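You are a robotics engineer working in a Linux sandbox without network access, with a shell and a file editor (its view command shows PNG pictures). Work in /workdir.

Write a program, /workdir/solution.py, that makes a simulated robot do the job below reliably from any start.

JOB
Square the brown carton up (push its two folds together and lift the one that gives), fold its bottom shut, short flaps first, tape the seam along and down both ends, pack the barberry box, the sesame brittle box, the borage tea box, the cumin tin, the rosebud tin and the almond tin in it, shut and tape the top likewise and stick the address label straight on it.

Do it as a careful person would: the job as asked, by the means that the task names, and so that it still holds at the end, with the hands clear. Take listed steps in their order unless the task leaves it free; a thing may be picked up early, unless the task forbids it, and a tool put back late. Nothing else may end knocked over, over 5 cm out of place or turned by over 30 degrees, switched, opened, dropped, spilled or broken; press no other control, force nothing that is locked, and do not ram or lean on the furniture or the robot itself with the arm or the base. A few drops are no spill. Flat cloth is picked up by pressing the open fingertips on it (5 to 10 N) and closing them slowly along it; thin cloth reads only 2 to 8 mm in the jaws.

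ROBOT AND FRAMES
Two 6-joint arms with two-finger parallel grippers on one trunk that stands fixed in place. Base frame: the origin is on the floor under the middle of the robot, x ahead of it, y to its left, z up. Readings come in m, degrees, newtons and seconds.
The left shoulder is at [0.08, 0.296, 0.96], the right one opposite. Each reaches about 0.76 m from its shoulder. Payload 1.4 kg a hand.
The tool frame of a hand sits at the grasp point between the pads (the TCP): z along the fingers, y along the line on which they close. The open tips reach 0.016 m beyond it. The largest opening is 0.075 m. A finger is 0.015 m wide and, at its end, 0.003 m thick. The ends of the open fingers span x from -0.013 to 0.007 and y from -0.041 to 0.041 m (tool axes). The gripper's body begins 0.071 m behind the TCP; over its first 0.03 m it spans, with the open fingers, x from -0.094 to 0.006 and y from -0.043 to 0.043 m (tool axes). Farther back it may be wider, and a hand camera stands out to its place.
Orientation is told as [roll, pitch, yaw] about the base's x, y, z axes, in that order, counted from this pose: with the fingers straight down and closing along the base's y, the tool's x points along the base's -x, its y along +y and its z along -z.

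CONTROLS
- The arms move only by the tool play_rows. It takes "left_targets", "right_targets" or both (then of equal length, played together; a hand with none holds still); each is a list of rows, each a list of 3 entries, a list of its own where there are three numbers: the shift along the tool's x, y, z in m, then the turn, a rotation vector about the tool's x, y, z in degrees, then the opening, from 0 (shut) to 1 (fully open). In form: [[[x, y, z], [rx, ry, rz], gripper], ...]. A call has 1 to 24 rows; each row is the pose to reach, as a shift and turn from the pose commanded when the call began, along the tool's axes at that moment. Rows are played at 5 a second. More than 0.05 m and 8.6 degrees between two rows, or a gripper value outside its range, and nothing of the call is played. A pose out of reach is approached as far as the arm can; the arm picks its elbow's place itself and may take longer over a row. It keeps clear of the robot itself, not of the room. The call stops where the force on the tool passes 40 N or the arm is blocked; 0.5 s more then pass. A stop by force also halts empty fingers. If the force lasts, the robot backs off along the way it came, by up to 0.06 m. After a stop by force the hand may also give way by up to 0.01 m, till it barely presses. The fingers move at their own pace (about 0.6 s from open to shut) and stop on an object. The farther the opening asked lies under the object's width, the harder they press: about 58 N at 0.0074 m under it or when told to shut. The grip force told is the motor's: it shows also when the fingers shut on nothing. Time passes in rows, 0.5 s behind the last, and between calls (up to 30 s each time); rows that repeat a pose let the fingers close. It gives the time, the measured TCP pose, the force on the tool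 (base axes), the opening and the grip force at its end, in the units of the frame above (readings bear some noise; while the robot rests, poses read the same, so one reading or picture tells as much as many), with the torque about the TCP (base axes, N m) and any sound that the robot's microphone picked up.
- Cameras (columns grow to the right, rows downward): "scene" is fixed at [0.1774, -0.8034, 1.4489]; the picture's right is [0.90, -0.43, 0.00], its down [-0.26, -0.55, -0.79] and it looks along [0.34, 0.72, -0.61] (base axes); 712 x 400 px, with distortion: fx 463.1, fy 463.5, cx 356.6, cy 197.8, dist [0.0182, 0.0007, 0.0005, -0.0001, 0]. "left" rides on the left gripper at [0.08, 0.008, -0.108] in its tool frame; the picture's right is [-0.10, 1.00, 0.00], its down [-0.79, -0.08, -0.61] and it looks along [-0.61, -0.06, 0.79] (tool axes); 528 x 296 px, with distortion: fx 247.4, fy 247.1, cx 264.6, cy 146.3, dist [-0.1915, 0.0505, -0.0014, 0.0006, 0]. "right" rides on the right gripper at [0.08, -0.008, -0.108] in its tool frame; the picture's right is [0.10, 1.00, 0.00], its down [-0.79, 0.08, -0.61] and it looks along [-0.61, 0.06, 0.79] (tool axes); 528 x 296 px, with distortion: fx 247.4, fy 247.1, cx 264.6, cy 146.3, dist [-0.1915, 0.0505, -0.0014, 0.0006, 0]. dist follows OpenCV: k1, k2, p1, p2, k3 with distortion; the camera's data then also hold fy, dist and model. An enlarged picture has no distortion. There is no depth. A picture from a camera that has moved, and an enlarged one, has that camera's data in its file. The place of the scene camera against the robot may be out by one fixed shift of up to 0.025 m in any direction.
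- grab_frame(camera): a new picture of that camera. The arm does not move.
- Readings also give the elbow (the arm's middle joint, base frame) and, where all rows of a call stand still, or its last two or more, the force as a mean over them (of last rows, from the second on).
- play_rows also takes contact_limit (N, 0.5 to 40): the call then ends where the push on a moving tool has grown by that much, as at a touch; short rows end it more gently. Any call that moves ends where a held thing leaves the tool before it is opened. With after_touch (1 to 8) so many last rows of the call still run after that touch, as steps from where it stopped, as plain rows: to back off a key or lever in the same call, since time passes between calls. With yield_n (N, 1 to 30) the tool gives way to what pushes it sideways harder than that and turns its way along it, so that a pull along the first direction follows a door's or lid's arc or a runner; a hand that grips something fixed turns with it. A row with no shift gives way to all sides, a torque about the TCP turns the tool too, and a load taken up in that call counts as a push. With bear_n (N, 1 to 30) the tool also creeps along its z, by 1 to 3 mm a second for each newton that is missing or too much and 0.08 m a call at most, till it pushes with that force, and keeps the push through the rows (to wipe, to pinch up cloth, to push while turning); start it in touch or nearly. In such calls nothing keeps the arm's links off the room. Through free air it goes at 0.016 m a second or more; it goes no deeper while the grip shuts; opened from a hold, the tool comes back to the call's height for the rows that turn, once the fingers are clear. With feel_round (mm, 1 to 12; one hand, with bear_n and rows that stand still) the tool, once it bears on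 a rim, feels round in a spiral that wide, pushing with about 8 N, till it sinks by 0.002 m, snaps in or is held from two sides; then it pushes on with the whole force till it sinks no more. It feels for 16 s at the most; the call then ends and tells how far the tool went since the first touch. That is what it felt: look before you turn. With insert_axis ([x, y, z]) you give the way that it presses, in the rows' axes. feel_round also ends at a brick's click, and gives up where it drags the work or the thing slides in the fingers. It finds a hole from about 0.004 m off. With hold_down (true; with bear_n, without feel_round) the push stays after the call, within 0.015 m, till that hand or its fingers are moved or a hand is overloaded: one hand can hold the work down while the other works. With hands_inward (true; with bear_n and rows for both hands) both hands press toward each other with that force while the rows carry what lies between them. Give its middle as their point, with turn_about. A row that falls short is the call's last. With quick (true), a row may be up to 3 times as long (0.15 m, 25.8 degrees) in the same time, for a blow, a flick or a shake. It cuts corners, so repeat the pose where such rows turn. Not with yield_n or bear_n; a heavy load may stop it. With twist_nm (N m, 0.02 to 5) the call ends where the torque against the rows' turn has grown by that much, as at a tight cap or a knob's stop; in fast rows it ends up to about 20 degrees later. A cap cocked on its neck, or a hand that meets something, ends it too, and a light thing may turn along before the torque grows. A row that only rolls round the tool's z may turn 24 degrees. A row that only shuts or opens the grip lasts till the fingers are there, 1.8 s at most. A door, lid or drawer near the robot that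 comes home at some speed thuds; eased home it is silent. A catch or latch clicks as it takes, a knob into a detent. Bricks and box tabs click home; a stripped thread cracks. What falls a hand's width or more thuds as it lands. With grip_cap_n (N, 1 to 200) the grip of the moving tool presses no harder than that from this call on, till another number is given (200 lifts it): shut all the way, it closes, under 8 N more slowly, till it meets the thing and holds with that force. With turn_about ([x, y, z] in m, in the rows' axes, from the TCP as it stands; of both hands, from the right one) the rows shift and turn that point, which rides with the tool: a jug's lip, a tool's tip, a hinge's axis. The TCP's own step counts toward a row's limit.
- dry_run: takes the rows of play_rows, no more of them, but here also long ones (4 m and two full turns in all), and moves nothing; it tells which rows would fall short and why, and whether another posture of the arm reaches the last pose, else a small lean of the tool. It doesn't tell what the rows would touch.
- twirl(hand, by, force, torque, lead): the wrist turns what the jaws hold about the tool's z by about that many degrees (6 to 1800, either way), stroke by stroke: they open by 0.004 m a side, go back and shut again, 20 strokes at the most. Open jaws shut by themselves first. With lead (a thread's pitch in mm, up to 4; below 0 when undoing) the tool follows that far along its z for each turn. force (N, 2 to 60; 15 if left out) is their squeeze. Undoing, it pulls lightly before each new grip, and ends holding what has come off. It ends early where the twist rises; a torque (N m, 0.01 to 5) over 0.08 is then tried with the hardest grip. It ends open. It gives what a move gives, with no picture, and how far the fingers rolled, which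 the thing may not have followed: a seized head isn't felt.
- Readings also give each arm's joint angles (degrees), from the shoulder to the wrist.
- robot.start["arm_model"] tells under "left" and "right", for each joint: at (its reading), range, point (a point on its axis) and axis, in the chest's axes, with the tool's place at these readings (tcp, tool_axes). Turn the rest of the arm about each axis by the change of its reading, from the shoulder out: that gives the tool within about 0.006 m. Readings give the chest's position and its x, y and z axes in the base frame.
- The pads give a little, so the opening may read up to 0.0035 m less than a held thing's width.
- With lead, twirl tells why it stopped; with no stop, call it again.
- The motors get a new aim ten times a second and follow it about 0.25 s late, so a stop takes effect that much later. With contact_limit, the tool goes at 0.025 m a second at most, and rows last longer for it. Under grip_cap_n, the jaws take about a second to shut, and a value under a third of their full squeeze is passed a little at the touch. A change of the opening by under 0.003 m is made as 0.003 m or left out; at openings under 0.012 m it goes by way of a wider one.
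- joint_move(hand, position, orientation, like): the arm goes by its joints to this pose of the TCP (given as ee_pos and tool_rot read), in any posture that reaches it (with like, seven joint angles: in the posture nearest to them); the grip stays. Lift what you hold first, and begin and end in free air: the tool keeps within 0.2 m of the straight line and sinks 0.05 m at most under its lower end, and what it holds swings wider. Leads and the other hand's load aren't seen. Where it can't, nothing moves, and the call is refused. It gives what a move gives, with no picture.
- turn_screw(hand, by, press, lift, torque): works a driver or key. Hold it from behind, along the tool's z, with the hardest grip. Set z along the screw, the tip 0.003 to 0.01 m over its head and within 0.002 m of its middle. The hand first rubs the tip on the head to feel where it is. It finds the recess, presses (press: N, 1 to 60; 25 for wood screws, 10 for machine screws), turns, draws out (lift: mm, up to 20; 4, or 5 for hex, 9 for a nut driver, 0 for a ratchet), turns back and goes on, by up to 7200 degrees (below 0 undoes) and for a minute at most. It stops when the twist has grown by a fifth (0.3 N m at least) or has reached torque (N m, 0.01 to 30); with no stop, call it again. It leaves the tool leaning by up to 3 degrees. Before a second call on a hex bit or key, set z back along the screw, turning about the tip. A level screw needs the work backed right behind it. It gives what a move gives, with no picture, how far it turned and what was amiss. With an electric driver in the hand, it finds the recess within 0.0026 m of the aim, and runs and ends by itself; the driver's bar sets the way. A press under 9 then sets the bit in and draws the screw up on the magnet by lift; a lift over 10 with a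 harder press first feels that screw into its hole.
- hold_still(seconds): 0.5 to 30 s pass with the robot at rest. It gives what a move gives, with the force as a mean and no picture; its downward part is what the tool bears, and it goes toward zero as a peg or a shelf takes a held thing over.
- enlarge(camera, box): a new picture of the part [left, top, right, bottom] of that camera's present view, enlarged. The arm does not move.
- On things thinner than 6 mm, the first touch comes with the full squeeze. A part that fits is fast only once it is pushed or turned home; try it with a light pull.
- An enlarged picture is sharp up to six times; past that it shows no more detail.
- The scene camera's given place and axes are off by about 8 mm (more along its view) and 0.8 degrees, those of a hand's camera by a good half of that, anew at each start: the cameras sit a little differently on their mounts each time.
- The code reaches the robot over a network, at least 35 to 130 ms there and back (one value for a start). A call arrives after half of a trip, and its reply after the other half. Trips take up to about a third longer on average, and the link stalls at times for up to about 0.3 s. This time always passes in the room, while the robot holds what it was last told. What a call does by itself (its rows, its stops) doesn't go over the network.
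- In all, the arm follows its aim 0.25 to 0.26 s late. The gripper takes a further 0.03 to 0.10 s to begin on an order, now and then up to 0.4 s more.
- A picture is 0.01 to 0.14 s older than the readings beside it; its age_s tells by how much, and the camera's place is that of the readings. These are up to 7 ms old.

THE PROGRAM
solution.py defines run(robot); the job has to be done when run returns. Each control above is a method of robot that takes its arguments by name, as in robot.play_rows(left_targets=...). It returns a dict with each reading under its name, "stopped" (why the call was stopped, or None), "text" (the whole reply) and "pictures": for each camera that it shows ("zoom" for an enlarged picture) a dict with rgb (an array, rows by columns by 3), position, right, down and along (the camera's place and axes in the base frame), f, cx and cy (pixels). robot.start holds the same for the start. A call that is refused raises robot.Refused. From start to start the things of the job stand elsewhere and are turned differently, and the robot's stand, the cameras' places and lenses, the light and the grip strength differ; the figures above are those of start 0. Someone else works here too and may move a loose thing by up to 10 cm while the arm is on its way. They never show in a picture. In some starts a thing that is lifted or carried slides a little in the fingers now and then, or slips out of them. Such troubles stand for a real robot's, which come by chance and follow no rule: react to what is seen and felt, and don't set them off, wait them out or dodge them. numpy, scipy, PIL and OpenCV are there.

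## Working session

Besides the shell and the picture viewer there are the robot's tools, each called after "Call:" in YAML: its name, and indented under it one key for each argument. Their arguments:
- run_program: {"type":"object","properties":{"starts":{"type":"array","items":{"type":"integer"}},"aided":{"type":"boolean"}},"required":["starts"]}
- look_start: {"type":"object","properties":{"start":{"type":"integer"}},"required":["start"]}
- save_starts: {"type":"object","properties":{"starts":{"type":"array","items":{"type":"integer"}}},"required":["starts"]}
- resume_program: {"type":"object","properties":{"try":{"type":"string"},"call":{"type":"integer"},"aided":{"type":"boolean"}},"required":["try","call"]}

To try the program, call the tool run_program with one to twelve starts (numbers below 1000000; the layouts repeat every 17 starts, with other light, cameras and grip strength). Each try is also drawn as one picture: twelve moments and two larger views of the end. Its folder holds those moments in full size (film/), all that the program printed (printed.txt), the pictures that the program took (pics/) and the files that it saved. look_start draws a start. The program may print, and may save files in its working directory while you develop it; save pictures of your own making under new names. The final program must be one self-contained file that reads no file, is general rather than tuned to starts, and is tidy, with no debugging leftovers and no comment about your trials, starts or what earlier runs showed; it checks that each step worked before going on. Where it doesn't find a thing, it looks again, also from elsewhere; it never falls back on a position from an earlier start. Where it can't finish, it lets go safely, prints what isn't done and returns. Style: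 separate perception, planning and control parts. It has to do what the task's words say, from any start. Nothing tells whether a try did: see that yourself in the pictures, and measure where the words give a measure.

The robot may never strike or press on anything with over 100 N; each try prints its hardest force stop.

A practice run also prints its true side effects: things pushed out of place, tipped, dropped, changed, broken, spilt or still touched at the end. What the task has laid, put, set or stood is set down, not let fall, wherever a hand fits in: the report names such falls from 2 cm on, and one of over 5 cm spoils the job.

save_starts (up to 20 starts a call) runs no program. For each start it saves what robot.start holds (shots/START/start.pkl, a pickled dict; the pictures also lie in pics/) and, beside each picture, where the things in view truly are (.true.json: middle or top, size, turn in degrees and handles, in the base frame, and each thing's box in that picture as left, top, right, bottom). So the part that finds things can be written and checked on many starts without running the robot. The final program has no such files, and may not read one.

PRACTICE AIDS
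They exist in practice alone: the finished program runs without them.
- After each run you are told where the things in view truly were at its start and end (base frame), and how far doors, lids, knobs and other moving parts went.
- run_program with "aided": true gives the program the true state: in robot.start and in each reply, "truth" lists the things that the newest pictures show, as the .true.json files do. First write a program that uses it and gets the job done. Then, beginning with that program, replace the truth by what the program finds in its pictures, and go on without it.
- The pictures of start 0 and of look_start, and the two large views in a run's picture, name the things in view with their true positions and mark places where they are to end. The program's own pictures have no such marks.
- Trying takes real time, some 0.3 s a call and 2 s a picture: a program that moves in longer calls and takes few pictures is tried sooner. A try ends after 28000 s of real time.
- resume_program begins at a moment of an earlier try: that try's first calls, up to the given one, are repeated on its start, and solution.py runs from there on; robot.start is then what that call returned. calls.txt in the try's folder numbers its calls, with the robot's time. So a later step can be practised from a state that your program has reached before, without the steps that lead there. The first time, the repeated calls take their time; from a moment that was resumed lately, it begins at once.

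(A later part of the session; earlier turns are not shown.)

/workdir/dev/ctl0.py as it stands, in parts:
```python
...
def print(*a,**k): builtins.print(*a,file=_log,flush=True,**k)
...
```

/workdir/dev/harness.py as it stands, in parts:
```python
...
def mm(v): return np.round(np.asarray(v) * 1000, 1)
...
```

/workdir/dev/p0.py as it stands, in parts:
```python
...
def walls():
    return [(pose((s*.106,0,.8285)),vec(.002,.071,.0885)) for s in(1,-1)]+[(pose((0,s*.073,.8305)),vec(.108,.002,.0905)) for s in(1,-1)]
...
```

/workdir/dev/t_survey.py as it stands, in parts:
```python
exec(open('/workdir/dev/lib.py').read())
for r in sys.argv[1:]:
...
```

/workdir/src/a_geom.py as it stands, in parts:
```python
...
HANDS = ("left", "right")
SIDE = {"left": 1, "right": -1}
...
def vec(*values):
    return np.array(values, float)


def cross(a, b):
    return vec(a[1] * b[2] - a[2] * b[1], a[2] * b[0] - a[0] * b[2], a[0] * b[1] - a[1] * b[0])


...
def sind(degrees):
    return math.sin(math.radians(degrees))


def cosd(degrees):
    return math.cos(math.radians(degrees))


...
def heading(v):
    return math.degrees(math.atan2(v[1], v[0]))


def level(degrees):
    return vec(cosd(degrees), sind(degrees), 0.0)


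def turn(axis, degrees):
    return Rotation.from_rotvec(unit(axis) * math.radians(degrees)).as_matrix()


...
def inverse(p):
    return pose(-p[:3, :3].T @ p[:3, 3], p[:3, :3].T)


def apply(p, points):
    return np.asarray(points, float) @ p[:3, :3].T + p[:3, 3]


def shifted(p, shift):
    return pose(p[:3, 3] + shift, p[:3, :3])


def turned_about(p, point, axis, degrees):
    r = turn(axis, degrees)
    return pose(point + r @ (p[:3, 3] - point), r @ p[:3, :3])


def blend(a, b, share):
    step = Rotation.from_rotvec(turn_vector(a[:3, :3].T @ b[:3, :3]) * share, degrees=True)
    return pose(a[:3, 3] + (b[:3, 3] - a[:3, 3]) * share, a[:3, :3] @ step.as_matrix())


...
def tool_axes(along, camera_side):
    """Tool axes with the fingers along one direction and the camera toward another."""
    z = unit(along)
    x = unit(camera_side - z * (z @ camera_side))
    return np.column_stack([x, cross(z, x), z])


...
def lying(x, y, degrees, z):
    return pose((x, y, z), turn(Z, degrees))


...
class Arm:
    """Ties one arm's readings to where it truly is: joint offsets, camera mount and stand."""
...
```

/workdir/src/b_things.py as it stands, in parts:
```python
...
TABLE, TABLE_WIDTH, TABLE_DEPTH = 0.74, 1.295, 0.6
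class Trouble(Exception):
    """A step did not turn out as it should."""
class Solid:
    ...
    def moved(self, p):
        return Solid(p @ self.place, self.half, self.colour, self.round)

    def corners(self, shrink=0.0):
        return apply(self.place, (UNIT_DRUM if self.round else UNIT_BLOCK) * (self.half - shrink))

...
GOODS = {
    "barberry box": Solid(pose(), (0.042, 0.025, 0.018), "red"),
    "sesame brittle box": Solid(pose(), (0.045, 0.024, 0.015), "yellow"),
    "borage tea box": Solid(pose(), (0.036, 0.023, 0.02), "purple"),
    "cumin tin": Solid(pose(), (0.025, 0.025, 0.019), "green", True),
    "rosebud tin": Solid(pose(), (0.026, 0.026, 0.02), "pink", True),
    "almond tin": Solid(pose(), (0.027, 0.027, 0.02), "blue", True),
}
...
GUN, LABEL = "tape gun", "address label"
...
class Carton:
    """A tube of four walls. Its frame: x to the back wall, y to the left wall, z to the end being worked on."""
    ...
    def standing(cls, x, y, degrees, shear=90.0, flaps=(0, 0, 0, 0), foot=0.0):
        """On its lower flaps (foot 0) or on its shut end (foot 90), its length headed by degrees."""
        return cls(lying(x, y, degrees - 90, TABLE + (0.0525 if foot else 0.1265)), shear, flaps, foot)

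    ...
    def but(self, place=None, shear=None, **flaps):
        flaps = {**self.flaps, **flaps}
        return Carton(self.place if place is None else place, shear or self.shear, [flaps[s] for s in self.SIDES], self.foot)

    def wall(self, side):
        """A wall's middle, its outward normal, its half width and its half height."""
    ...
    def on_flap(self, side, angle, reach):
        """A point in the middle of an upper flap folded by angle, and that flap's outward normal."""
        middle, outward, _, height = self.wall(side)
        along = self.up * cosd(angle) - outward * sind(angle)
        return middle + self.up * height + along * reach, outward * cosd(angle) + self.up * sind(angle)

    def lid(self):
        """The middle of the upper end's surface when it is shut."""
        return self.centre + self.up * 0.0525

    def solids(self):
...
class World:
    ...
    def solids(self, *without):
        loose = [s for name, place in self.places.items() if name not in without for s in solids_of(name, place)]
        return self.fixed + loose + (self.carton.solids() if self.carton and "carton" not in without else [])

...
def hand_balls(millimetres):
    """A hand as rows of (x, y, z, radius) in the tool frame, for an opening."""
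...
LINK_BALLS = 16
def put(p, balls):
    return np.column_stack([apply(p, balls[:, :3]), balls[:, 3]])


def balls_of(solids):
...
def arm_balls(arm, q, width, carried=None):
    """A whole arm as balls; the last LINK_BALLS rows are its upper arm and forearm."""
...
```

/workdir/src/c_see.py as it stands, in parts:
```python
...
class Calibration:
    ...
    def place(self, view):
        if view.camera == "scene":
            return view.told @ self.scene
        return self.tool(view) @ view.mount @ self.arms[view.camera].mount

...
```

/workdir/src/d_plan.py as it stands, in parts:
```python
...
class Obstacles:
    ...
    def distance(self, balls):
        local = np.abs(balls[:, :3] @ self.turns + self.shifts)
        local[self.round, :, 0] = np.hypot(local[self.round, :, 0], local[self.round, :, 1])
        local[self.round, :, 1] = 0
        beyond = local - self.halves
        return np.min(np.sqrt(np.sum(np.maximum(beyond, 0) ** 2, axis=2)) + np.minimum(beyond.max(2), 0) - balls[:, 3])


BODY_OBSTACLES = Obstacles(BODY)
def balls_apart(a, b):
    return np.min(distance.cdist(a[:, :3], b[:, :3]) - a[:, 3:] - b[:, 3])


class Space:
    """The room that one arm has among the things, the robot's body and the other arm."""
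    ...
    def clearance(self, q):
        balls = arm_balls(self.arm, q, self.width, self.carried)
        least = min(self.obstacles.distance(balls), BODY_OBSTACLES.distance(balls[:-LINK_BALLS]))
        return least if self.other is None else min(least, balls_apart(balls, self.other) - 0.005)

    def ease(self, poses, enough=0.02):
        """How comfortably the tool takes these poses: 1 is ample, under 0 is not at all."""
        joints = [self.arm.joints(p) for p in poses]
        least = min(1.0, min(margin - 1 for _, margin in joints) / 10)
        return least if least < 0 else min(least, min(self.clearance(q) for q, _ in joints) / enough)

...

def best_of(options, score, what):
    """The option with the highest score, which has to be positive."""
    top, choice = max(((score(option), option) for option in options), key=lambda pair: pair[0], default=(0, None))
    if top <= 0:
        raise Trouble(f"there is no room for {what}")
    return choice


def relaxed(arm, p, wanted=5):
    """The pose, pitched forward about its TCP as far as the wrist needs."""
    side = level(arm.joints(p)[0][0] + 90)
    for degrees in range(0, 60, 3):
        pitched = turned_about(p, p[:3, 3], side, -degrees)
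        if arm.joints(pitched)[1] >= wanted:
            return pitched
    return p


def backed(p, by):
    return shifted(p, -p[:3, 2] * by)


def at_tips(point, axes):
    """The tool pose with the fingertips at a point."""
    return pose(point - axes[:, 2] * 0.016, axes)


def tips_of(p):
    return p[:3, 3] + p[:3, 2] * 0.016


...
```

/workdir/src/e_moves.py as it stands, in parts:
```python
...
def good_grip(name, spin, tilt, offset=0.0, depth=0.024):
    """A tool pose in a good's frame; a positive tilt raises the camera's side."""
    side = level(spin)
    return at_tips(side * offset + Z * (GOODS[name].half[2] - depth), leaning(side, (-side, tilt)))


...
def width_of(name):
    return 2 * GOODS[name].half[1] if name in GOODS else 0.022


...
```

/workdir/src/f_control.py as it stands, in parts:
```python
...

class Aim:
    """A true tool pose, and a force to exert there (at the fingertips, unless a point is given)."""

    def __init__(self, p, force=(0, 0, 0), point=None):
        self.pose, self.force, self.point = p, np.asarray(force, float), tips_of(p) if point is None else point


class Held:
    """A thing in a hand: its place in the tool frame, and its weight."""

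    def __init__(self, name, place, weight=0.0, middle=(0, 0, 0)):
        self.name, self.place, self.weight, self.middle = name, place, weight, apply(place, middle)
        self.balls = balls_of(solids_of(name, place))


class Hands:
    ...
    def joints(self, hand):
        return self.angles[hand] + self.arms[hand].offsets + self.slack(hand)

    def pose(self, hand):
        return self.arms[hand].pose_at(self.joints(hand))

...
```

```bash
cd /workdir
cat > /tmp/pk.py <<'E'
exec(open('dev/lib.py').read())
from scipy.optimize import differential_evolution as de
C=Carton.standing(0,0,90,foot=90); walls=[s for k,s in enumerate(C.solids()) if k%3!=2]
# carton frame: x=v,y=u
def hold(name,u,v,end,tilt,lean,off,depth,floor):
    g=good_grip(name,0,tilt,off,depth); h=GOODS[name].half
    P=lying(v,u,90*end,0); P=turned_about(P,P[:3,3],Y,-np.sign(v)*lean)
    P=shifted(P,Z*(floor-GOODS[name].moved(P).corners()[:,2].min()))
    return P,P@g
def clear(name,x,end,floor,prev):
    P,T=hold(name,x[0],x[1],end,*x[2:6],floor+x[6]); O=Obstacles(walls+prev); w=width_of(name)*1000
    b=np.vstack([put(T,hand_balls(round(w+k))) for k in (0,8)])
    it=put(P,balls_of([GOODS[name]]))
    Ow=Obstacles(walls)
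    return min([O.distance(b+(0,0,z,0)) for z in (0,.03,.06)]+[Ow.distance(it)]+([Obstacles(prev).distance(it)+(.01 if floor>.75 else 0)] if prev and floor<.75 else []))
for fall in (0.002,0.012):
  prev=[]
  for name,u,sv,end,floor in (("almond tin",(-.075,-.055),1,-1,.748),("borage tea box",(.05,.066),-1,1,.748),("sesame brittle box",(.022,.03),1,1,.748),("barberry box",(-.036,-.028),-1,-1,.748),("rosebud tin",(0,.006),1,1,.778),("cumin tin",(-.008,-.004),-1,-1,.784)):
    r=GOODS[name].round
    bounds=[u,sorted((sv*.02,sv*.045)),(-5,32),(0,18),(0,.004 if r else GOODS[name].half[0]-.018),(.018,.026),(0,fall)]
    s=de(lambda x:-clear(name,x,end,floor,prev)+x[3]*5e-5,bounds,maxiter=25,popsize=8,seed=0,polish=False)
    print(fall,name,s.x.round(3),mm(clear(name,s.x,end,floor,prev)))
    prev.append(GOODS[name].moved(lying(s.x[1],s.x[0],90,floor+GOODS[name].half[2])))
E
time python3 /tmp/pk.py
```

```text
0.002 almond tin [-0.055  0.02  25.249 17.848  0.002  0.02   0.002] 10.0
0.002 borage tea box [ 0.05  -0.02  21.913  4.968  0.001  0.018  0.002] 7.6
0.002 sesame brittle box [ 0.026  0.042 19.204  0.044  0.013  0.02   0.002] -1.3
0.002 barberry box [-0.031 -0.044 17.136  0.05   0.007  0.021  0.001] -1.3
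0.002 rosebud tin [ 0.003  0.02   2.917 10.838  0.     0.018  0.002] 13.4
0.002 cumin tin [-0.004 -0.043  0.915 17.952  0.     0.019  0.001] 1.0
0.012 almond tin [-0.055  0.02  23.524 17.984  0.002  0.018  0.011] 11.6
0.012 borage tea box [ 0.051 -0.02  22.185 12.979  0.002  0.018  0.012] 12.2
0.012 sesame brittle box [ 0.024  0.04  16.432  0.107  0.007  0.022  0.004] -1.3
0.012 barberry box [-0.031 -0.041 20.111  0.007  0.001  0.026  0.011] -1.3
0.012 rosebud tin [ 0.006  0.022  3.484 16.672  0.004  0.018  0.011] 18.4
0.012 cumin tin [-0.005 -0.041 -2.768 17.891  0.003  0.018  0.012] 3.0
real	0m27.256s
user	0m27.305s
sys	0m0.064s
```

```bash
cd /workdir; python3 - <<'E'
s=open('/tmp/pk.py').read()
i=s.index('for fall in')
s=s[:i]+'''
from scipy.optimize import minimize
for fall in (0.008,):
  prev=[]
  for name,u,sv,end,floor in (("sesame brittle box",(.022,.034),1,1,.748),("barberry box",(-.034,-.028),-1,-1,.748),("almond tin",(-.075,-.055),1,-1,.748),("borage tea box",(.05,.066),-1,1,.748),("rosebud tin",(0,.006),1,1,.778),("cumin tin",(-.008,-.004),-1,-1,.784)):
    r=GOODS[name].round; top=floor>.75
    bounds=[u,sorted((sv*.026,sv*.036)),(-3,12) if top else (18,32),(8,18),(0,.002) if r else (.01,GOODS[name].half[0]-.018),(.018,.024),(0,fall)]
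    s=de(lambda x:-clear(name,x,end,floor,prev)+x[3]*5e-5,bounds,maxiter=30,popsize=8,seed=0,polish=False)
    print(fall,name,s.x.round(3),mm(clear(name,s.x,end,floor,prev)))
    prev.append(GOODS[name].moved(lying(s.x[1],s.x[0],90,floor+GOODS[name].half[2])))
'''
open('/tmp/pk.py','w').write(s)
E
time python3 /tmp/pk.py
```

```text
0.008 sesame brittle box [ 0.023  0.026 18.023 17.971  0.012  0.018  0.006] 9.8
0.008 barberry box [-0.031 -0.027 20.24  12.82   0.021  0.018  0.008] 4.2
0.008 almond tin [-0.072  0.036 25.941  9.488  0.001  0.019  0.008] -1.7
0.008 borage tea box [ 0.064 -0.033 18.073 14.509  0.018  0.019  0.007] 2.5
0.008 rosebud tin [ 0.006  0.026  3.367 17.977  0.001  0.018  0.008] 16.4
0.008 cumin tin [-0.004 -0.036 -2.064 13.924  0.     0.022  0.008] 2.4
real	0m17.257s
user	0m17.343s
sys	0m0.036s
```

```bash
cd /workdir; python3 - <<'E'
s=open('/tmp/pk.py').read()
i=s.index('from scipy.optimize import minimize')
s=s[:i]+'''
def show(plan):
  prev=[]
  for name,u,v,end,floor,tilt,lean,off,depth,fall in plan:
    P,T=hold(name,u,v,end,tilt,lean,off,depth,floor+fall); w=width_of(name)*1000
    b=np.vstack([put(T,hand_balls(round(w+k))) for k in (0,7)]); it=put(P,balls_of([GOODS[name]]))
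    d=lambda S,b:min(Obstacles([S]).distance(b+(0,0,z,0)) for z in (0,.03,.06))
    print(name[:6],'tips',mm(tips_of(T)),'walls',mm([min(d(walls[2*k],b),d(walls[2*k+1],b)) for k in range(4)]),'item-wall',mm(Obstacles(walls).distance(it)),'prev',mm([d(p,b) for p in prev]),mm([d(p,it) for p in prev]))
    prev.append(GOODS[name].moved(lying(v,u,90,floor+GOODS[name].half[2])))
show([("sesame brittle box",.028,.036,1,.748,19,16,.012,.019,.004),("barberry box",-.031,-.036,-1,.748,19,16,.012,.02,.006),("almond tin",-.062,.035,-1,.748,24,17,0,.019,.008),("borage tea box",.06,-.036,1,.748,24,16,0,.019,.008),("rosebud tin",.004,.034,1,.778,4,16,0,.019,.004),("cumin tin",-.005,-.036,-1,.784,4,16,0,.019,.006)])
'''
open('/tmp/pk.py','w').write(s)
E
time python3 /tmp/pk.py
```

```text
sesame tips [ 37.1  40.  769.2] walls [ 7.7 27.3 43.2 -1.9] item-wall 11.8 prev [] []
barber tips [-36.6 -43.  776.3] walls [30.3  6.2 -1.8 41.7] item-wall 10.0 prev [6.1] [21.8]
almond tips [ 34.7 -62.  784. ] walls [40.4  7.4 37.5 -1.9] item-wall 8.3 prev [14.5  1.4] [18.  17.6]
borage tips [-35.7  60.  782.5] walls [ 8.4 38.4 -1.8 43.3] item-wall 11.4 prev [10.   9.6  3.8] [25.9 13.  69.6]
rosebu tips [ 33.7   4.  809.4] walls [16.7 12.2 37.2  6.1] item-wall 10.5 prev [23.6 21.8 37.7 25.2] [ 4.  25.5 13.3 29.7]
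cumin  tips [-36.   -5.  815.2] walls [13.2 20.6  4.8 40.5] item-wall 9.7 prev [33.9 22.6 43.3 28.5  7.9] [31.6  6.  44.2  8.6 17.9]
real	0m0.351s
user	0m0.516s
sys	0m0.032s
```

```bash
cd /workdir; python3 - <<'E'
s=open('/tmp/pk.py').read()
s=s.replace("def hold(name,u,v,end,tilt,lean,off,depth,floor):","def hold(name,u,v,end,tilt,lean,off,depth,floor,tw):").replace("    P=shifted(P,Z*(floor","    P=turned_about(P,P[:3,3],Z,-np.sign(v)*end*tw)\n    P=shifted(P,Z*(floor")
s=s.replace("off,depth,fall in plan","off,depth,fall,tw in plan").replace("depth,floor+fall);","depth,floor+fall,tw);").replace("lying(v,u,90,floor+GOODS[name].half[2])","lying(v,u,90-np.sign(v)*end*tw,floor+GOODS[name].half[2])")
s=s[:s.index('show([(')]+'''
show([("sesame brittle box",.03,.033,1,.748,19,14,.012,.019,.003,7),("barberry box",-.033,-.033,-1,.748,19,14,.012,.02,.005,7),("almond tin",-.06,.036,-1,.748,24,15,0,.019,.008,12),("borage tea box",.06,-.036,1,.748,24,15,0,.019,.008,9),("rosebud tin",.004,.033,1,.778,4,15,0,.019,.004,5),("cumin tin",-.006,-.034,-1,.784,4,15,0,.019,.006,5)])
'''
open('/tmp/pk.py','w').write(s)
E
time python3 /tmp/pk.py
```

```text
sesame tips [ 35.4  41.8 767.5] walls [ 1.7 27.1 38.   7. ] item-wall 9.8 prev [] []
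barber tips [-34.9 -44.9 774.6] walls [30.1  0.6  6.5 36.6] item-wall 8.5 prev [4.3] [9.6]
almond tips [ 35.7 -60.1 783.3] walls [39.6  4.6 27.9  7.5] item-wall 7.8 prev [19.3 -1.4] [15.4 19.2]
borage tips [-35.7  60.  782.2] walls [ 4.7 39.7  9.9 34.7] item-wall 6.3 prev [ 5.2 14.   4.5] [16.9  9.7 70.4]
rosebu tips [ 32.7   4.  809. ] walls [15.1 11.3 30.7  7.4] item-wall 11.8 prev [22.5 17.3 39.4 22.9] [ 4.  16.2 10.7 26.3]
cumin  tips [-34.   -6.  814.8] walls [13.3 18.8  7.1 32.9] item-wall 12.0 prev [29.8 22.4 39.3 33.9  2.5] [22.4  6.  41.3  9.3 15.6]
real	0m0.377s
user	0m0.535s
sys	0m0.031s
```

```bash
cd /workdir; cat >> /tmp/pk.py <<'E'
plan=[["sesame brittle box",.03,.033,1,.748,24,14,.012,.019,.003,7],["barberry box",-.033,-.033,-1,.748,23,14,.012,.02,.006,7],["almond tin",-.06,.036,-1,.748,27,15,0,.019,.008,12],["borage tea box",.06,-.036,1,.748,27,15,0,.019,.008,9],["rosebud tin",.004,.033,1,.778,4,15,0,.019,.004,5],["cumin tin",-.006,-.034,-1,.784,4,15,0,.019,.006,5]]
OW=Obstacles(walls)
def cost(plan):
  prev=[]; c=0
  for name,u,v,end,floor,tilt,lean,off,depth,fall,tw in plan:
    P,T=hold(name,u,v,end,tilt,lean,off,depth,floor+fall,tw); w=width_of(name)*1000
    b=put(T,hand_balls(round(w+7))); it=put(P,IB[name])
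    ds=[OW.distance(b),OW.distance(it),OW.distance(b+(0,0,.04,0))]
    if prev: O=Obstacles(prev); ds+=[O.distance(b)+.004]+([O.distance(it)] if floor<.75 else [])
    c+=sum(np.exp(-np.array(ds)/.003))+lean*.002+max(0,tilt-22)*.004
    prev.append(GOODS[name].moved(lying(v,u,90-np.sign(v)*end*tw,floor+GOODS[name].half[2])))
  return c
IB={n:balls_of([s]) for n,s in GOODS.items()}
best=cost(plan); lim={1:[(.026,.034),(-.035,-.028),(-.07,-.05),(.05,.066),(0,.006),(-.008,-.003)]}
for it in range(14):
  for k,r in enumerate(plan):
    for j,st,lo,hi in ((1,.001,*lim[1][k]),(2,.001,-.04,.04),(5,1,0,30),(6,1,5,18),(7,.002,0,.02*(not GOODS[r[0]].round)),(9,.001,0,.01),(10,1,0,15)):
      for s in (st,-st):
        old=r[j]; r[j]=round(min(hi,max(lo,old+s)),4); c=cost(plan)
        if c<best: best=c; break
        r[j]=old
print(best); [print(r) for r in plan]; show(plan)
E
time python3 /tmp/pk.py | tail -13
```

```text
1.1668843097018031
['sesame brittle box', 0.033, 0.033, 1, 0.748, 20, 18, 0, 0.019, 0.004, 6]
['barberry box', -0.034, -0.033, -1, 0.748, 21, 16, 0.01, 0.02, 0.01, 6]
['almond tin', -0.06, 0.034, -1, 0.748, 25, 14, 0, 0.019, 0.01, 12]
['borage tea box', 0.06, -0.032, 1, 0.748, 25, 13, 0, 0.019, 0.01, 6]
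['rosebud tin', 0.001, 0.032, 1, 0.778, 2, 18, 0, 0.019, 0.01, 1]
['cumin tin', -0.003, -0.032, -1, 0.784, 3, 18, 0, 0.019, 0.01, 1]
sesame tips [ 34.2  32.9 769.9] walls [12.7 17.7 30.9 12.3] item-wall 10.0 prev [] []
barber tips [-34.6 -43.9 780.3] walls [27.3  8.9  9.  35.9] item-wall 8.8 prev [6.6] [10.6]
almond tips [ 33.8 -60.1 784.9] walls [38.4  8.7 26.6  8.4] item-wall 10.1 prev [22.5  0.4] [19.  18.1]
borage tips [-31.8  60.  783.6] walls [10.5 39.  10.3 40. ] item-wall 11.4 prev [ 5.8 14.6  5.7] [14.1 11.1 67.6]
rosebu tips [ 31.7   1.  816. ] walls [17.  12.7 32.6 12.2] item-wall 12.1 prev [28.2 23.  38.4 27.5] [10.  18.  10.8 25.6]
cumin  tips [-32.   -3.  819.8] walls [13.2 21.5 12.9 34.4] item-wall 13.4 prev [33.2 26.  42.2 31.3  5.6] [24.9 10.  41.5 11.5 14.5]
real	0m4.257s
user	0m4.420s
sys	0m0.040s
```

```bash
cd /workdir; cat > src/e_moves.py <<'E'


# ======================================================================================
# Planning: the hands' poses for each piece of work
# ======================================================================================

def leaning(camera_side, *leans):
    """Fingers down, then the hand's top tipped toward each (direction, degrees) in turn."""
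    axes = tool_axes(-Z, camera_side)
    for direction, degrees in leans:
        axes = turn(cross(Z, direction), degrees) @ axes
    return axes


def between(a, b, count):
    """Even steps from a to b, without a itself."""
    return [a + (b - a) * (k + 1) / count for k in range(count)]


def way_in(arm, p, by=0.075):
    """Poses from clear above a grip down to it."""
    return [relaxed(arm, shifted(backed(p, by * 0.4), Z * by * 0.6)), relaxed(arm, shifted(backed(p, by * 0.2), Z * by * 0.3), 2), p]


# Boxes and tins

# Along and across the carton, height over the table; the hand's tilt, lean and twist; the grip's offset.
BERTHS = {
    "sesame brittle box": (0.033, 0.033, 0.011, 20, 17, 6, 0.002),
    "barberry box": (-0.034, -0.033, 0.015, 21, 16, 6, 0.01),
    "almond tin": (-0.06, 0.034, 0.016, 25, 14, 12, 0),
    "borage tea box": (0.06, -0.032, 0.016, 25, 13, 6, 0),
    "rosebud tin": (0.003, 0.032, 0.043, 2, 14, 1, 0),
    "cumin tin": (-0.005, -0.032, 0.049, 3, 14, 1, 0),
}


def good_grip(name, spin, tilt, offset=0.0, depth=0.02):
    """A tool pose in a good's frame; a positive tilt raises the camera's side."""
    side = level(spin)
    return at_tips(side * offset + Z * (GOODS[name].half[2] - depth), leaning(side, (-side, tilt)))


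def spins_of(name):
    return range(0, 360, 30 if GOODS[name].round else 180)


def width_of(name):
    return 2 * GOODS[name].half[1]


def packing_grip(name, spin):
    return good_grip(name, spin, BERTHS[name][3], BERTHS[name][6])


def berth(carton, name, leaned=True):
    """A good's place in the carton: as it is let go, leaning clear of the wall, or as it then rests."""
    along, across, height, _, lean, twist, _ = BERTHS[name]
    end, row = np.sign(along), np.sign(across)
    axes = turn(Z, heading(carton.u * end) - row * end * twist) @ turn(X, -row * end * lean * leaned)
    lowest = GOODS[name].moved(pose(axes=axes)).corners()[:, 2].min()
    return pose(vec(*(carton.centre + carton.u * along + carton.v * across)[:2], TABLE + height - lowest - 0.006 * (not leaned)), axes)


def way_into_carton(carton, name):
    p = berth(carton, name) @ packing_grip(name, 0)
    return [shifted(p, vec(0, 0, TABLE + 0.232 - tips_of(p)[2]) * share - carton.v * BERTHS[name][1] * min(share, 0.5))
            for share in (1, 0.7, 0.35, 0)]


# The flat carton

def fold_pushers(carton, leans=(38, 30), pitches=(0, 0), offset=0.0, angle=0.0, spare=0.0):
    """Shut hands at the two folds of a carton on its side that has opened by an angle."""
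    u, front = carton.u, vec(*carton.wall("front")[0][:2], TABLE) + carton.up * offset
    points = (front + u * (0.114 + spare) + Z * 0.005,
              front - u * (0.114 + spare + Carton.WIDTH * cosd(angle)) + Z * max(0.008, Carton.WIDTH * sind(angle) + 0.003))
    return {hand: at_tips(point, leaning(carton.up, (carton.up, pitch), (SIDE[hand] * u, lean)))
            for hand, point, lean, pitch in zip(HANDS, points, leans, pitches)}


def lifting_grip(carton, hand, lean, dip=28):
    """A hand round the upper bottom flap of a carton on its side."""
    away, inward = -carton.up, -SIDE[hand] * carton.u
    axes = tool_axes((away * cosd(dip) - Z * sind(dip)) * cosd(lean) + inward * sind(lean), -inward)
    return pose(carton.on_flap("back", 0, 0.042)[0] - Z * 0.012, axes)


def standing_up(carton, hand, lean):
    """The way of the lifting grip that stands the tube on its other end."""
    away, start = -carton.up, lifting_grip(carton, hand, lean)[:3, 3]
    return [pose(vec(*start[:2], TABLE + z) + away * far, lifting_grip(carton, hand, lean, dip)[:3, :3])
            for far, z, dip in ((0, 0.195, 60), (0.02, 0.245, 85), (0.06, 0.25, 92), (0.1, 0.25, 92), (0.115, 0.238, 90), (0.11, 0.233, 90))]


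# Flaps

def flap_pinch(carton, side, end, along=0.008, pitch=32):
    """Fingers round an upright flap, the hand's top and camera toward one end of that flap."""
    toward = end * (carton.w if side in HANDS else carton.u)
    return pose(carton.on_flap(side, 0, 0.066)[0] + toward * along, leaning(toward, (toward, pitch)))


def on_outer_face(carton, side, angle, reach, along, axes, width, force=0.0):
    """The aim of a hand whose outer fingertip pushes on a flap's outer face."""
    point, normal = carton.on_flap(side, angle, reach)
    point = point + along + normal * Carton.CARD / 2
    outer = axes[:, 1] * np.sign(axes[:, 1] @ carton.wall(side)[1])
    return Aim(at_tips(point - outer * max(width / 2, 0.002), axes), -normal * force, point)


def short_fold(carton, hand, angle, width, force):
    lean, pitch = np.interp(angle, (0, 12, 30, 70, 130), (0, -5, 8, 14, 8)), np.interp(angle, (20, 80), (32, 21))
    axes = leaning(-carton.v, (-carton.v, pitch), (SIDE[hand] * carton.u, lean))
    return on_outer_face(carton, hand, angle, 0.053, 0, axes, width, force)


def back_hold(carton, angle=0, lean=0, width=0.0, pitch=50, force=0.0):
    """The left hand on the left end of the back flap."""
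    axes = leaning(carton.u, (carton.u, pitch), (carton.v, lean))
    return on_outer_face(carton, "back", angle, 0.051, carton.u * 0.085, axes, width, force)


def short_span(carton):
    """The right hand, wide open, pressing both short flaps down."""
    return at_tips(carton.lid() - carton.v * 0.022 - Z * 0.017, leaning(-carton.v, (-carton.v, 25)))


def long_push(carton, side, angle, along, reach, lean, pitch, force=0.0):
    """The shut right hand pushing a long flap with its fingertips."""
    point, normal = carton.on_flap(side, angle, reach)
    point = point + carton.u * along + normal * 0.004
    return Aim(at_tips(point, leaning(carton.u, (carton.u, pitch), (carton.wall(side)[1], lean))), -normal * force)


def lid_anchor(carton):
    """The shut left hand on the back flap, out of the gun's way."""
    return at_tips(carton.lid() + carton.v * 0.055 + Z * 0.002, leaning(level(heading(carton.u) - 50), (level(heading(carton.u) - 50), 45))
                   if False else tool_axes(-Z - level(heading(carton.u) - 50), carton.u))


# The tape gun

ROLLER = 0.012
SEAM_END = Carton.LENGTH / 2 + Carton.CARD + ROLLER
TAB = 0.055
CARRYING_GRIP = pose((-0.215, 0.034, -0.002), tool_axes(-Z, -X))
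TAPING_GRIP = pose((-0.185, 0.034, -0.002), leaning(X, (-X, 20)))


def gun_at(carton, along, height, lean):
    """The gun head down, its roller's middle along the seam and over the lid, its handle leaning ahead."""
    x, y = -Z * cosd(lean) - carton.u * sind(lean), Z * sind(lean) - carton.u * cosd(lean)
    return pose(carton.lid() + carton.u * along + Z * height, np.column_stack([x, y, cross(x, y)]))
E
python3 - <<'E'
s=open('/workdir/src/e_moves.py').read()
a=s.index('    return at_tips(carton.lid() + carton.v * 0.055'); b=s.index('\n\n\n# The tape gun')
s=s[:a]+'    return at_tips(carton.lid() + carton.v * 0.055 + Z * 0.002, tool_axes(-Z - level(heading(carton.u) - 50), carton.u))'+s[b:]
open('/workdir/src/e_moves.py','w').write(s)
s=open('/workdir/src/f_control.py').read()
a=s.index('class Aim:'); b=s.index('class Held:')
aim=s[a:b]; open('/workdir/src/f_control.py','w').write(s[:a]+s[b:])
s=open('/workdir/src/d_plan.py').read()
a=s.index('def best_of'); b=s.index('def relaxed')
s=s[:a]+aim+'''def ease_of(arms, ways, solids, width, enough=0.02, carried=None):
    """Space.ease for the poses of one hand, or of both in step."""
    least = min(Space(arms[hand], width, solids, None, carried).ease(poses, enough) for hand, poses in ways.items())
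    if least > 0 and len(ways) == 2:
        balls = [[arm_balls(arms[hand], arms[hand].joints(p)[0], width) for p in ways[hand]] for hand in HANDS]
        least = min(least, min(map(balls_apart, *balls)) / 0.02)
    return least


def best_of(options, score, what, enough=1.0):
    """The first option that scores enough, or else the best one, which has to score over 0."""
    top, choice = 0, None
    for option in options:
        value = score(option)
        if value > top:
            top, choice = value, option
        if top >= enough:
            break
    if choice is None:
        raise Trouble(f"there is no room for {what}")
    return choice


'''+s[b:]
open('/workdir/src/d_plan.py','w').write(s)
E
cat > /tmp/r.py <<'E'
exec(open('dev/lib.py').read())
A={h:Arm(h) for h in HANDS}
def m(h,ps): return min(A[h].joints(p)[1] for p in ps)
def body(h,ps,car=None): return min(BODY_OBSTACLES.distance(arm_balls(A[h],A[h].joints(p)[0],.022,car)[:-LINK_BALLS]) for p in ps)
def apart(l,r,car=None,wl=.04): return balls_apart(arm_balls(A['left'],A['left'].joints(l)[0],wl),arm_balls(A['right'],A['right'].joints(r)[0],.022,car))
car=Held(GUN,inverse(TAPING_GRIP)).balls
print('packing margins')
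for x in(.41,.44,.47):
  for y in(0,.05,.1):
    print(x,y,[(h,round(min(m('left',way_into_carton(Carton.standing(x,y,h,foot=90),n)) for n in BERTHS))) for h in range(20,90,10)])
print('tape: margin bottom/top, body, apart span/anchor')
for x in(.43,.45,.47):
  for y in(0,.04,.08):
    out=[]
    for h in(140,150,160):
      r=[]
      for foot in(0,90):
        C=Carton.standing(x,y,h,foot=foot); G=lambda *a:gun_at(C,*a)@TAPING_GRIP
        P1=[G(-.15,-.055,0),G(-.126,.015,0),G(0,.012,0)]; P2=[G(0,.012,0),G(.05,.012,28),G(.1,.012,56),G(.13,.012,56),G(.128,-.06,56),G(.135,-.06,30),G(.16,-.06,30)]
        S=back_hold(C,90,0,.045,35).pose; N=lid_anchor(C)
        r.append((m('right',P1+P2),m('left',[S,N,back_hold(C).pose]),1000*body('right',P1+P2,car),1000*min(apart(S,p,car) for p in P1),1000*min(apart(N,p,car,0) for p in P2)))
      out.append(f"{h}:"+'/'.join(','.join(f'{v:.0f}' for v in q) for q in r))
    print(x,y,*out,sep='  ')
E
python3 /tmp/r.py
```

```text
packing margins
0.41 0 [(20, -63), (30, -57), (40, -48), (50, -38), (60, -39), (70, -48), (80, -54)]
0.41 0.05 [(20, -38), (30, -38), (40, -37), (50, -35), (60, -34), (70, -36), (80, -37)]
0.41 0.1 [(20, -40), (30, -39), (40, -39), (50, -31), (60, -23), (70, -22), (80, -29)]
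0.44 0 [(20, -86), (30, -79), (40, -71), (50, -62), (60, -58), (70, -67), (80, -74)]
0.44 0.05 [(20, -61), (30, -56), (40, -49), (50, -40), (60, -33), (70, -36), (80, -44)]
0.44 0.1 [(20, -39), (30, -38), (40, -38), (50, -36), (60, -35), (70, -34), (80, -36)]
0.47 0 [(20, -109), (30, -103), (40, -95), (50, -86), (60, -78), (70, -87), (80, -95)]
0.47 0.05 [(20, -85), (30, -80), (40, -74), (50, -65), (60, -55), (70, -57), (80, -66)]
0.47 0.1 [(20, -64), (30, -61), (40, -55), (50, -48), (60, -39), (70, -32), (80, -40)]
tape: margin bottom/top, body, apart span/anchor
0.43  0  140:35,34,30,41,-14/35,40,-18,41,-19  150:42,48,55,41,23/36,36,-18,41,23  160:14,47,56,41,23/26,35,-17,41,23
0.43  0.04  140:35,31,-2,41,-40/35,38,-18,41,-35  150:43,45,26,41,6/41,32,-18,41,5  160:9,43,56,41,23/30,30,-17,41,23
0.43  0.08  140:35,26,-12,41,-35/35,37,-22,41,-38  150:34,41,-9,41,-26/43,30,-18,41,-22  160:0,40,22,41,23/35,27,-17,41,23
0.45  0  140:38,29,41,41,-19/38,44,1,41,-25  150:34,46,58,41,23/35,40,-2,41,23  160:-2,50,59,41,23/26,38,1,41,23
0.45  0.04  140:38,26,13,41,-35/37,41,1,41,-32  150:28,42,36,41,5/40,36,-2,41,2  160:-7,46,59,41,23/30,33,1,41,23
0.45  0.08  140:37,22,-2,41,-37/37,36,-13,41,-39  150:19,38,3,41,-26/45,34,-2,41,-30  160:-16,43,31,41,23/21,30,1,41,23
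0.47  0  140:41,20,54,41,-26/40,39,14,41,-28  150:18,42,64,41,23/34,44,6,41,23  160:-18,53,67,41,23/19,41,1,41,23
0.47  0.04  140:40,20,30,41,-36/40,36,14,41,-38  150:12,39,47,41,4/39,40,6,41,2  160:-24,49,67,41,23/13,37,1,41,23
0.47  0.08  140:36,16,18,41,-41/39,32,-2,41,-39  150:3,34,17,41,-22/41,38,6,41,-27  160:-32,47,43,41,23/4,34,1,41,23
```

```bash
cd /workdir; python3 - <<'E'
s=open('/tmp/r.py').read(); s=s[:s.index("print('packing")]
open('/tmp/r0.py','w').write(s)
E
cat > /tmp/r.py <<'E'
exec(open('/tmp/r0.py').read())
C=Carton.standing(.42,.1,60,foot=90)
for n in BERTHS:
    W=way_into_carton(C,n); print(n[:6],*[(A['left'].joints(p)[0].round().astype(int).tolist(),round(A['left'].joints(p)[1])) for p in (W[0],W[1],W[3])])
C=Carton.standing(.45,0,150,foot=90); G=lambda *a:gun_at(C,*a)@TAPING_GRIP
for a in((.1,.012,56),(.13,.012,56),(.128,-.06,56),(.135,-.06,40),(.135,-.06,30),(.16,-.06,30)):
    p=G(*a); print(a,p[:3,3],A['right'].joints(p)[0].round(),mm(body('right',[p])),mm(body('right',[p],car)))
E
python3 /tmp/r.py
```

```text
sesame ([-38, 20, 89, 56, 20, 87], 31) ([-39, 22, 100, 43, 20, 87], 31) ([-38, 41, 107, 17, 20, 87], 31)
barber ([-22, 57, 28, 116, -17, -76], -28) ([-22, 52, 51, 98, -17, -76], -10) ([-22, 56, 76, 70, -17, -75], 18)
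almond ([-22, 19, 91, 55, -24, -94], 24) ([-22, 22, 101, 43, -24, -94], 24) ([-22, 39, 108, 18, -24, -94], 24)
borage ([-36, 50, 43, 106, 21, 78], -18) ([-36, 48, 59, 92, 21, 78], -4) ([-36, 54, 80, 65, 21, 77], 23)
rosebu ([-36, 22, 80, 65, 3, 85], 23) ([-36, 22, 90, 54, 3, 85], 33) ([-36, 34, 100, 33, 3, 85], 33)
cumin  ([-23, 53, 29, 113, -1, -82], -25) ([-23, 47, 51, 97, -1, -82], -9) ([-23, 46, 78, 71, -1, -82], 17)
(0.1, 0.012, 56) [0.248  0.1189 0.9886] [ 82.  11. 131. -38. -38. -48.] 64.7 64.7
(0.13, 0.012, 56) [0.2221 0.1339 0.9886] [ 86.  13. 128. -35. -42. -46.] 55.7 55.7
(0.128, -0.06, 56) [0.2238 0.1329 0.9166] [ 86.  26. 133. -53. -42. -46.] -2.1 -2.1
(0.135, -0.06, 40) [0.2537 0.1157 0.9486] [ 78.  12. 134. -38. -30. -32.] 26.3 26.3
(0.135, -0.06, 30) [0.2795 0.1008 0.9622] [ 70.   7. 134. -32. -20. -24.] 48.1 48.1
(0.16, -0.06, 30) [0.2578 0.1133 0.9622] [ 75.   8. 133. -31. -24. -23.] 30.1 30.1
```

```bash
cd /workdir; cat > /tmp/r.py <<'E'
exec(open('/tmp/r0.py').read())
for foot in (0,90):
  C=Carton.standing(.455,0,150,foot=foot,flaps=(88,88,0,0))
  for pitch in (50,60,70):
    out=[]
    for b in(0,20,38,55,68):
        p=back_hold(C,b,-b-3*(b>0),0,pitch).pose; q,mg=A['left'].joints(p); B=arm_balls(A['left'],q,.003)
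        S=C.but(back=b).solids()
        d=Obstacles([S[k] for k in(0,1,6,7,9)]).distance(B)
        out.append(f"b{b} m{mg:.0f} c{d*1000:.0f} body{body('left',[p])*1000:.0f} r{balls_apart(B,arm_balls(A['right'],A['right'].joints(short_span(C))[0],.075))*1000:.0f}")
    print(foot,pitch,*out,sep=' | ')
  print('span',m('right',[short_span(C)]),[mm(Obstacles([C.but(back=b).solids()[k]]).distance(arm_balls(A['right'],A['right'].joints(short_span(C))[0],.075))) for k,b in((7,0),(10,0),(10,30),(10,40),(10,48))])
  for lean,pitch,al in((0,-20,-.02),(-10,-20,-.02),(-15,-25,-.03),(0,-35,-.03)):
    P=[long_push(C,'back',b,al,.06,lean,pitch).pose for b in(65,90)]
    print(lean,pitch,round(m('right',P)),mm(apart(back_hold(C,65,-68,0,70).pose,P[0],None,.014)),mm(apart(back_hold(C,90,18,0,35).pose,P[1],None,0)),mm(Obstacles([C.solids()[7]]).distance(arm_balls(A['right'],A['right'].joints(P[1])[0],0))))
  P=[long_push(C,'front',b,.045,.06,40,-22).pose for b in(0,30,60,90)]
  print('front',round(m('right',P)),[mm(apart(back_hold(C,90,18,0,35).pose,p,None,0)) for p in P],mm(apart(back_hold(C,90,0,.045,35).pose,P[-1],None,.045)))
  for h in(95,110,130,150):
    C=Carton.standing(np.interp(h,(95,150),(.43,.455)),0,h,foot=foot)
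    print(h,[round(m('left',[back_hold(C,0,0,0,p).pose])) for p in(50,60,70)],end=' ')
  print()
E
python3 /tmp/r.py
```

```text
0 | 50 | b0 m53 c46 body125 r39 | b20 m51 c43 body114 r27 | b38 m46 c27 body100 r26 | b55 m32 c-2 body87 r22 | b68 m22 c-2 body76 r21
0 | 60 | b0 m41 c46 body109 r43 | b20 m39 c42 body103 r33 | b38 m37 c27 body96 r31 | b55 m35 c-2 body89 r33 | b68 m31 c-2 body69 r35
0 | 70 | b0 m30 c45 body98 r47 | b20 m28 c41 body95 r37 | b38 m27 c34 body95 r36 | b55 m25 c10 body91 r37 | b68 m19 c9 body59 r39
span 40.97353374691855 [4.9, 41.3, 15.7, 15.2, 13.3]
0 -20 -93 56.9 47.9 1.5
-10 -20 -63 71.4 52.2 -1.7
-15 -25 -64 77.7 69.9 -1.4
0 -35 -121 73.5 72.8 -19.9
front 36 [100.9, 73.4, 51.8, 43.3] 28.8
95 [30, 31, 21] 110 [48, 39, 31] 130 [62, 51, 40] 150 [53, 41, 30] 
90 | 50 | b0 m41 c46 body93 r39 | b20 m40 c43 body81 r27 | b38 m41 c27 body72 r26 | b55 m31 c-2 body61 r22 | b68 m22 c-2 body28 r21
90 | 60 | b0 m30 c46 body92 r43 | b20 m29 c42 body86 r33 | b38 m30 c27 body81 r31 | b55 m31 c-2 body44 r33 | b68 m18 c-2 body4 r35
90 | 70 | b0 m20 c45 body79 r47 | b20 m20 c41 body82 r37 | b38 m21 c34 body61 r36 | b55 m12 c10 body22 r37 | b68 m-2 c9 body-15 r39
span 55.811713115835445 [4.9, 41.3, 15.7, 15.2, 13.3]
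0 -20 -71 72.0 38.7 2.1
-10 -20 -40 76.8 42.4 13.9
-15 -25 -43 84.1 63.5 3.9
0 -35 -104 72.8 68.6 -10.8
front 45 [100.9, 73.4, 51.8, 43.3] 28.8
95 [41, 31, 21] 110 [48, 39, 31] 130 [51, 41, 32] 150 [41, 30, 20] 
```

```bash
cd /workdir; python3 - <<'E'
import re
s=open('src/e_moves.py').read()
a=s.index('def way_into_carton'); b=s.index('# The flat carton')
s=s[:a]+'''def way_into_carton(arm, carton, name):
    """From above the carton's middle line down to a berth."""
    p = berth(carton, name) @ packing_grip(name, 0)
    across, lean = BERTHS[name][1], BERTHS[name][4] * np.sign(BERTHS[name][1])
    way = []
    for height, early in ((0.235, 1), (0.18, 1), (0.135, 1), (0.1, 0.45)):
        straight = turned_about(p, tips_of(p), cross(Z, carton.v), lean * early)
        way.append(relaxed(arm, shifted(straight, Z * (TABLE + height - tips_of(p)[2]) - carton.v * across * early), 3))
    return way + [shifted(p, Z * 0.008), p]


'''+s[b:]
a=s.index('def back_hold'); b=s.index('def lid_anchor')
s=s[:a]+'''def back_pinch(carton, angle=0):
    """The left hand round the left end of the back flap."""
    point, normal = carton.on_flap("back", angle, 0.051)
    axes = leaning(carton.u, (carton.u, 68), (carton.v, -angle))
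    return at_tips(point + carton.u * 0.087, axes)


def back_press(carton, lean, width):
    """The left hand on the shut back flap; opened, it lies on both long flaps."""
    return on_outer_face(carton, "back", 90, 0.053, carton.u * 0.085, leaning(carton.u, (carton.u, 35), (carton.v, lean)), width).pose


def short_span(carton):
    """The right hand, wide open, pressing both short flaps down."""
    return at_tips(carton.lid() - carton.v * 0.022 - Z * 0.017, leaning(-carton.v, (-carton.v, 25)))


def long_push(carton, side, angle, force=0.0):
    """The shut right hand pushing a long flap with its fingertips."""
    point, normal = carton.on_flap(side, angle, 0.059)
    if side == "back":
        along, axes = -0.015, leaning(-carton.v, (-carton.v, 30))
    else:
        along, axes = 0.045, leaning(carton.u, (carton.u, -22), (-carton.v, 40))
    return Aim(at_tips(point + carton.u * along + normal * 0.004, axes), -normal * force)


'''+s[b:]
s=s.replace('''# The tape gun
''','''# The shut carton

def wall_pushers(point, across, pitch, half, spare=0.0):
    """Shut hands on two opposite walls; across is the heading from the right hand to the left one."""
    u, near = level(across), level(across + 90)
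    return {hand: at_tips(point + SIDE[hand] * u * (half + spare), leaning(near, (near, pitch), (SIDE[hand] * u, 35))) for hand in HANDS}


def quarter_turn(start, across, end, lever, pitches):
    """Rows of (point, heading, pitch) for the hands to tip the carton away. lever: from its far lower edge, back and up."""
    rows, apex = [], math.degrees(math.atan2(*lever))
    for share in np.linspace(0, 1, 9):
        tipped = min((pitches[0] - pitches[1]) * share, apex)
        point = start + (vec(0.37, end[1], 0) - start) * share
        point[2] = TABLE + lever[0] * sind(tipped) + lever[1] * cosd(tipped) + 0.014 * (share > 0)
        rows.append((point, across + (90 - across) * min(1, share * 1.5), pitches[0] + (pitches[1] - pitches[0]) * share))
    return rows + [(point, 90, pitches[1]) for point in between(rows[-1][0], vec(*end, TABLE + lever[0]), 4)]


# The tape gun
''')
s+='''

def tape_track():
    """For each stretch of the tape, rows of (along, height, lean, push along, push down)."""
    end, low = SEAM_END, -TAB
    up = [(-end, z, 0, 5.5, 0) for z in (low, *between(low, -0.008, 4))]
    over = [(-end, 0.002, 0, 3, 0), (-end + 0.003, 0.012, 0, 1, 0), (-end + 0.013, 0.017, 0, 0, 0), (-end + 0.024, 0.015, 0, 0, 1)]
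    first = [(along, ROLLER, 0, 0, 9) for along in (-end + 0.026, *between(-end + 0.026, 0, 6))]
    second = [(along, ROLLER, min(54, along * 600), 0, 8) for along in between(0, end - 0.026, 7)]
    round_ = [(end - 0.016, 0.014, 54, 0, 1), (end - 0.002, 0.014, 54, 0, 0), (end + 0.005, -0.002, 54, 0, 0),
              (end + 0.005, -0.017, 54, 0, 0), (end, -0.019, 54, -2, 0)]
    down = [(end, z, 52, -5.5, 0) for z in (-0.02, *between(-0.02, low - 0.003, 3))]
    return up + over + first, second + round_ + down


def cutting(lean):
    """The row in which the gun, tipped back, brings its blade to the end wall."""
    return SEAM_END - ROLLER + max(ROLLER, 0.0256 * cosd(lean) - 0.012 * sind(lean)), -TAB - 0.003, lean, -5.5, 0


# The label

def label_grip(side, dip=20):
    """A tool pose in the label's frame, round its free end."""
    return at_tips(vec(-0.037, 0, 0), tool_axes(X * cosd(dip) - Z * sind(dip), Y * side))


def label_lowered(place, side, height, dip=25):
    """The grip as the hanging label is lowered to its place, far end first."""
    slack = 0.094 - math.sqrt(0.094 ** 2 - min(height, 0.055) ** 2)
    return shifted(place @ label_grip(side, dip), Z * (height + 0.003) + place[:3, 0] * slack)


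def label_press(place, along, across=0.0):
    left = place[:3, 1]
    return at_tips(apply(place, (along, across, 0.001)), leaning(left, (left, 35)))
'''
open('src/e_moves.py','w').write(s)
E
cat > /tmp/r.py <<'E'
exec(open('/tmp/r0.py').read())
print('packing margins / wall clearance')
for x in(.40,.42,.44):
  for y in(.05,.1,.14):
    out=[]
    for h in range(40,80,10):
      C=Carton.standing(x,y,h,foot=90); e=[];
      for n in BERTHS:
        W=way_into_carton(A['left'],C,n); sp=Space(A['left'],width_of(n)+.005,[s for k,s in enumerate(C.solids()) if k%3!=2],None,Held(n,inverse(packing_grip(n,0))).balls)
        W=[blend(a,b,t) for a,b in zip(W,W[1:]) for t in(0,.5)]+W[-1:]
        e.append((m('left',W),min(sp.clearance(A['left'].joints(p)[0]) for p in W)*1000))
      out.append((h,np.min(e,0).round().tolist()))
    print(x,y,out)
E
python3 /tmp/r.py
```

```text
packing margins / wall clearance
0.4 0.05 [(40, [3.0, -28.0]), (50, [4.0, -26.0]), (60, [5.0, -30.0]), (70, [4.0, -31.0])]
0.4 0.1 [(40, [4.0, -31.0]), (50, [4.0, -27.0]), (60, [6.0, -28.0]), (70, [4.0, -32.0])]
0.4 0.14 [(40, [4.0, -31.0]), (50, [5.0, -29.0]), (60, [4.0, -26.0]), (70, [4.0, -30.0])]
0.42 0.05 [(40, [3.0, -29.0]), (50, [3.0, -26.0]), (60, [3.0, -29.0]), (70, [4.0, -32.0])]
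0.42 0.1 [(40, [4.0, -32.0]), (50, [5.0, -27.0]), (60, [4.0, -27.0]), (70, [4.0, -31.0])]
0.42 0.14 [(40, [3.0, -31.0]), (50, [5.0, -30.0]), (60, [4.0, -26.0]), (70, [3.0, -29.0])]
0.44 0.05 [(40, [-4.0, -30.0]), (50, [3.0, -26.0]), (60, [3.0, -28.0]), (70, [3.0, -33.0])]
0.44 0.1 [(40, [3.0, -33.0]), (50, [3.0, -28.0]), (60, [4.0, -27.0]), (70, [3.0, -30.0])]
0.44 0.14 [(40, [2.0, -30.0]), (50, [6.0, -30.0]), (60, [3.0, -26.0]), (70, [4.0, -29.0])]
```

```bash
cd /workdir; cat > /tmp/r.py <<'E'
exec(open('/tmp/r0.py').read())
C=Carton.standing(.41,.1,60,foot=90); S=[s for k,s in enumerate(C.solids()) if k%3!=2]
for n in BERTHS:
    W=way_into_carton(A['left'],C,n); car=Held(n,inverse(packing_grip(n,0))).balls
    print(n[:6],*[f"m{A['left'].joints(p)[1]:.0f} "+str((mm([min(Obstacles([S[2*k+j]]).distance(arm_balls(A['left'],A['left'].joints(p)[0],width_of(n)+.005,car)) for j in(0,1)) for k in range(4)])).round().astype(int).tolist()) for p in W],sep=' ')
print(arm_balls(A['left'],A['left'].joints(W[-1])[0],.05)[-21:-16])
E
python3 /tmp/r.py
```

```text
sesame m7 [57, 99, 68, 64] m19 [30, 49, 38, 42] m28 [29, 26, 15, 28] m31 [29, 20, 27, 17] m31 [12, 11, 24, -1] m31 [11, 7, 23, -5]
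barber m4 [99, 54, 60, 62] m12 [53, 32, 42, 36] m22 [35, 31, 28, 15] m18 [27, 31, 16, 20] m19 [14, 12, 9, -23] m20 [14, 7, 9, -23]
almond m14 [100, 45, 60, 60] m23 [58, 23, 27, 42] m23 [42, 22, -1, 30] m23 [38, 22, 14, 17] m23 [31, 13, 22, 7] m23 [27, 6, 20, 2]
borage m5 [41, 98, 60, 60] m13 [12, 59, 45, 30] m22 [11, 41, 32, 15] m21 [11, 38, 19, 14] m23 [11, 19, 12, -28] m25 [8, 19, 12, -28]
rosebu m6 [90, 95, 62, 60] m15 [81, 70, 43, 43] m24 [77, 29, 27, 29] m33 [42, 15, 31, 16] m33 [19, 15, 39, 9] m33 [12, 14, 39, 9]
cumin  m6 [99, 90, 63, 62] m14 [69, 80, 43, 43] m24 [28, 79, 28, 27] m21 [16, 44, 15, 32] m18 [15, 24, 8, 20] m19 [15, 17, 8, 12]
[[0.5106 0.107  0.9617 0.031 ]
 [0.5243 0.1008 1.0249 0.024 ]
 [0.4445 0.1352 0.9872 0.03  ]
 [0.469  0.1461 1.059  0.033 ]
 [0.4532 0.1093 1.0588 0.033 ]]
```

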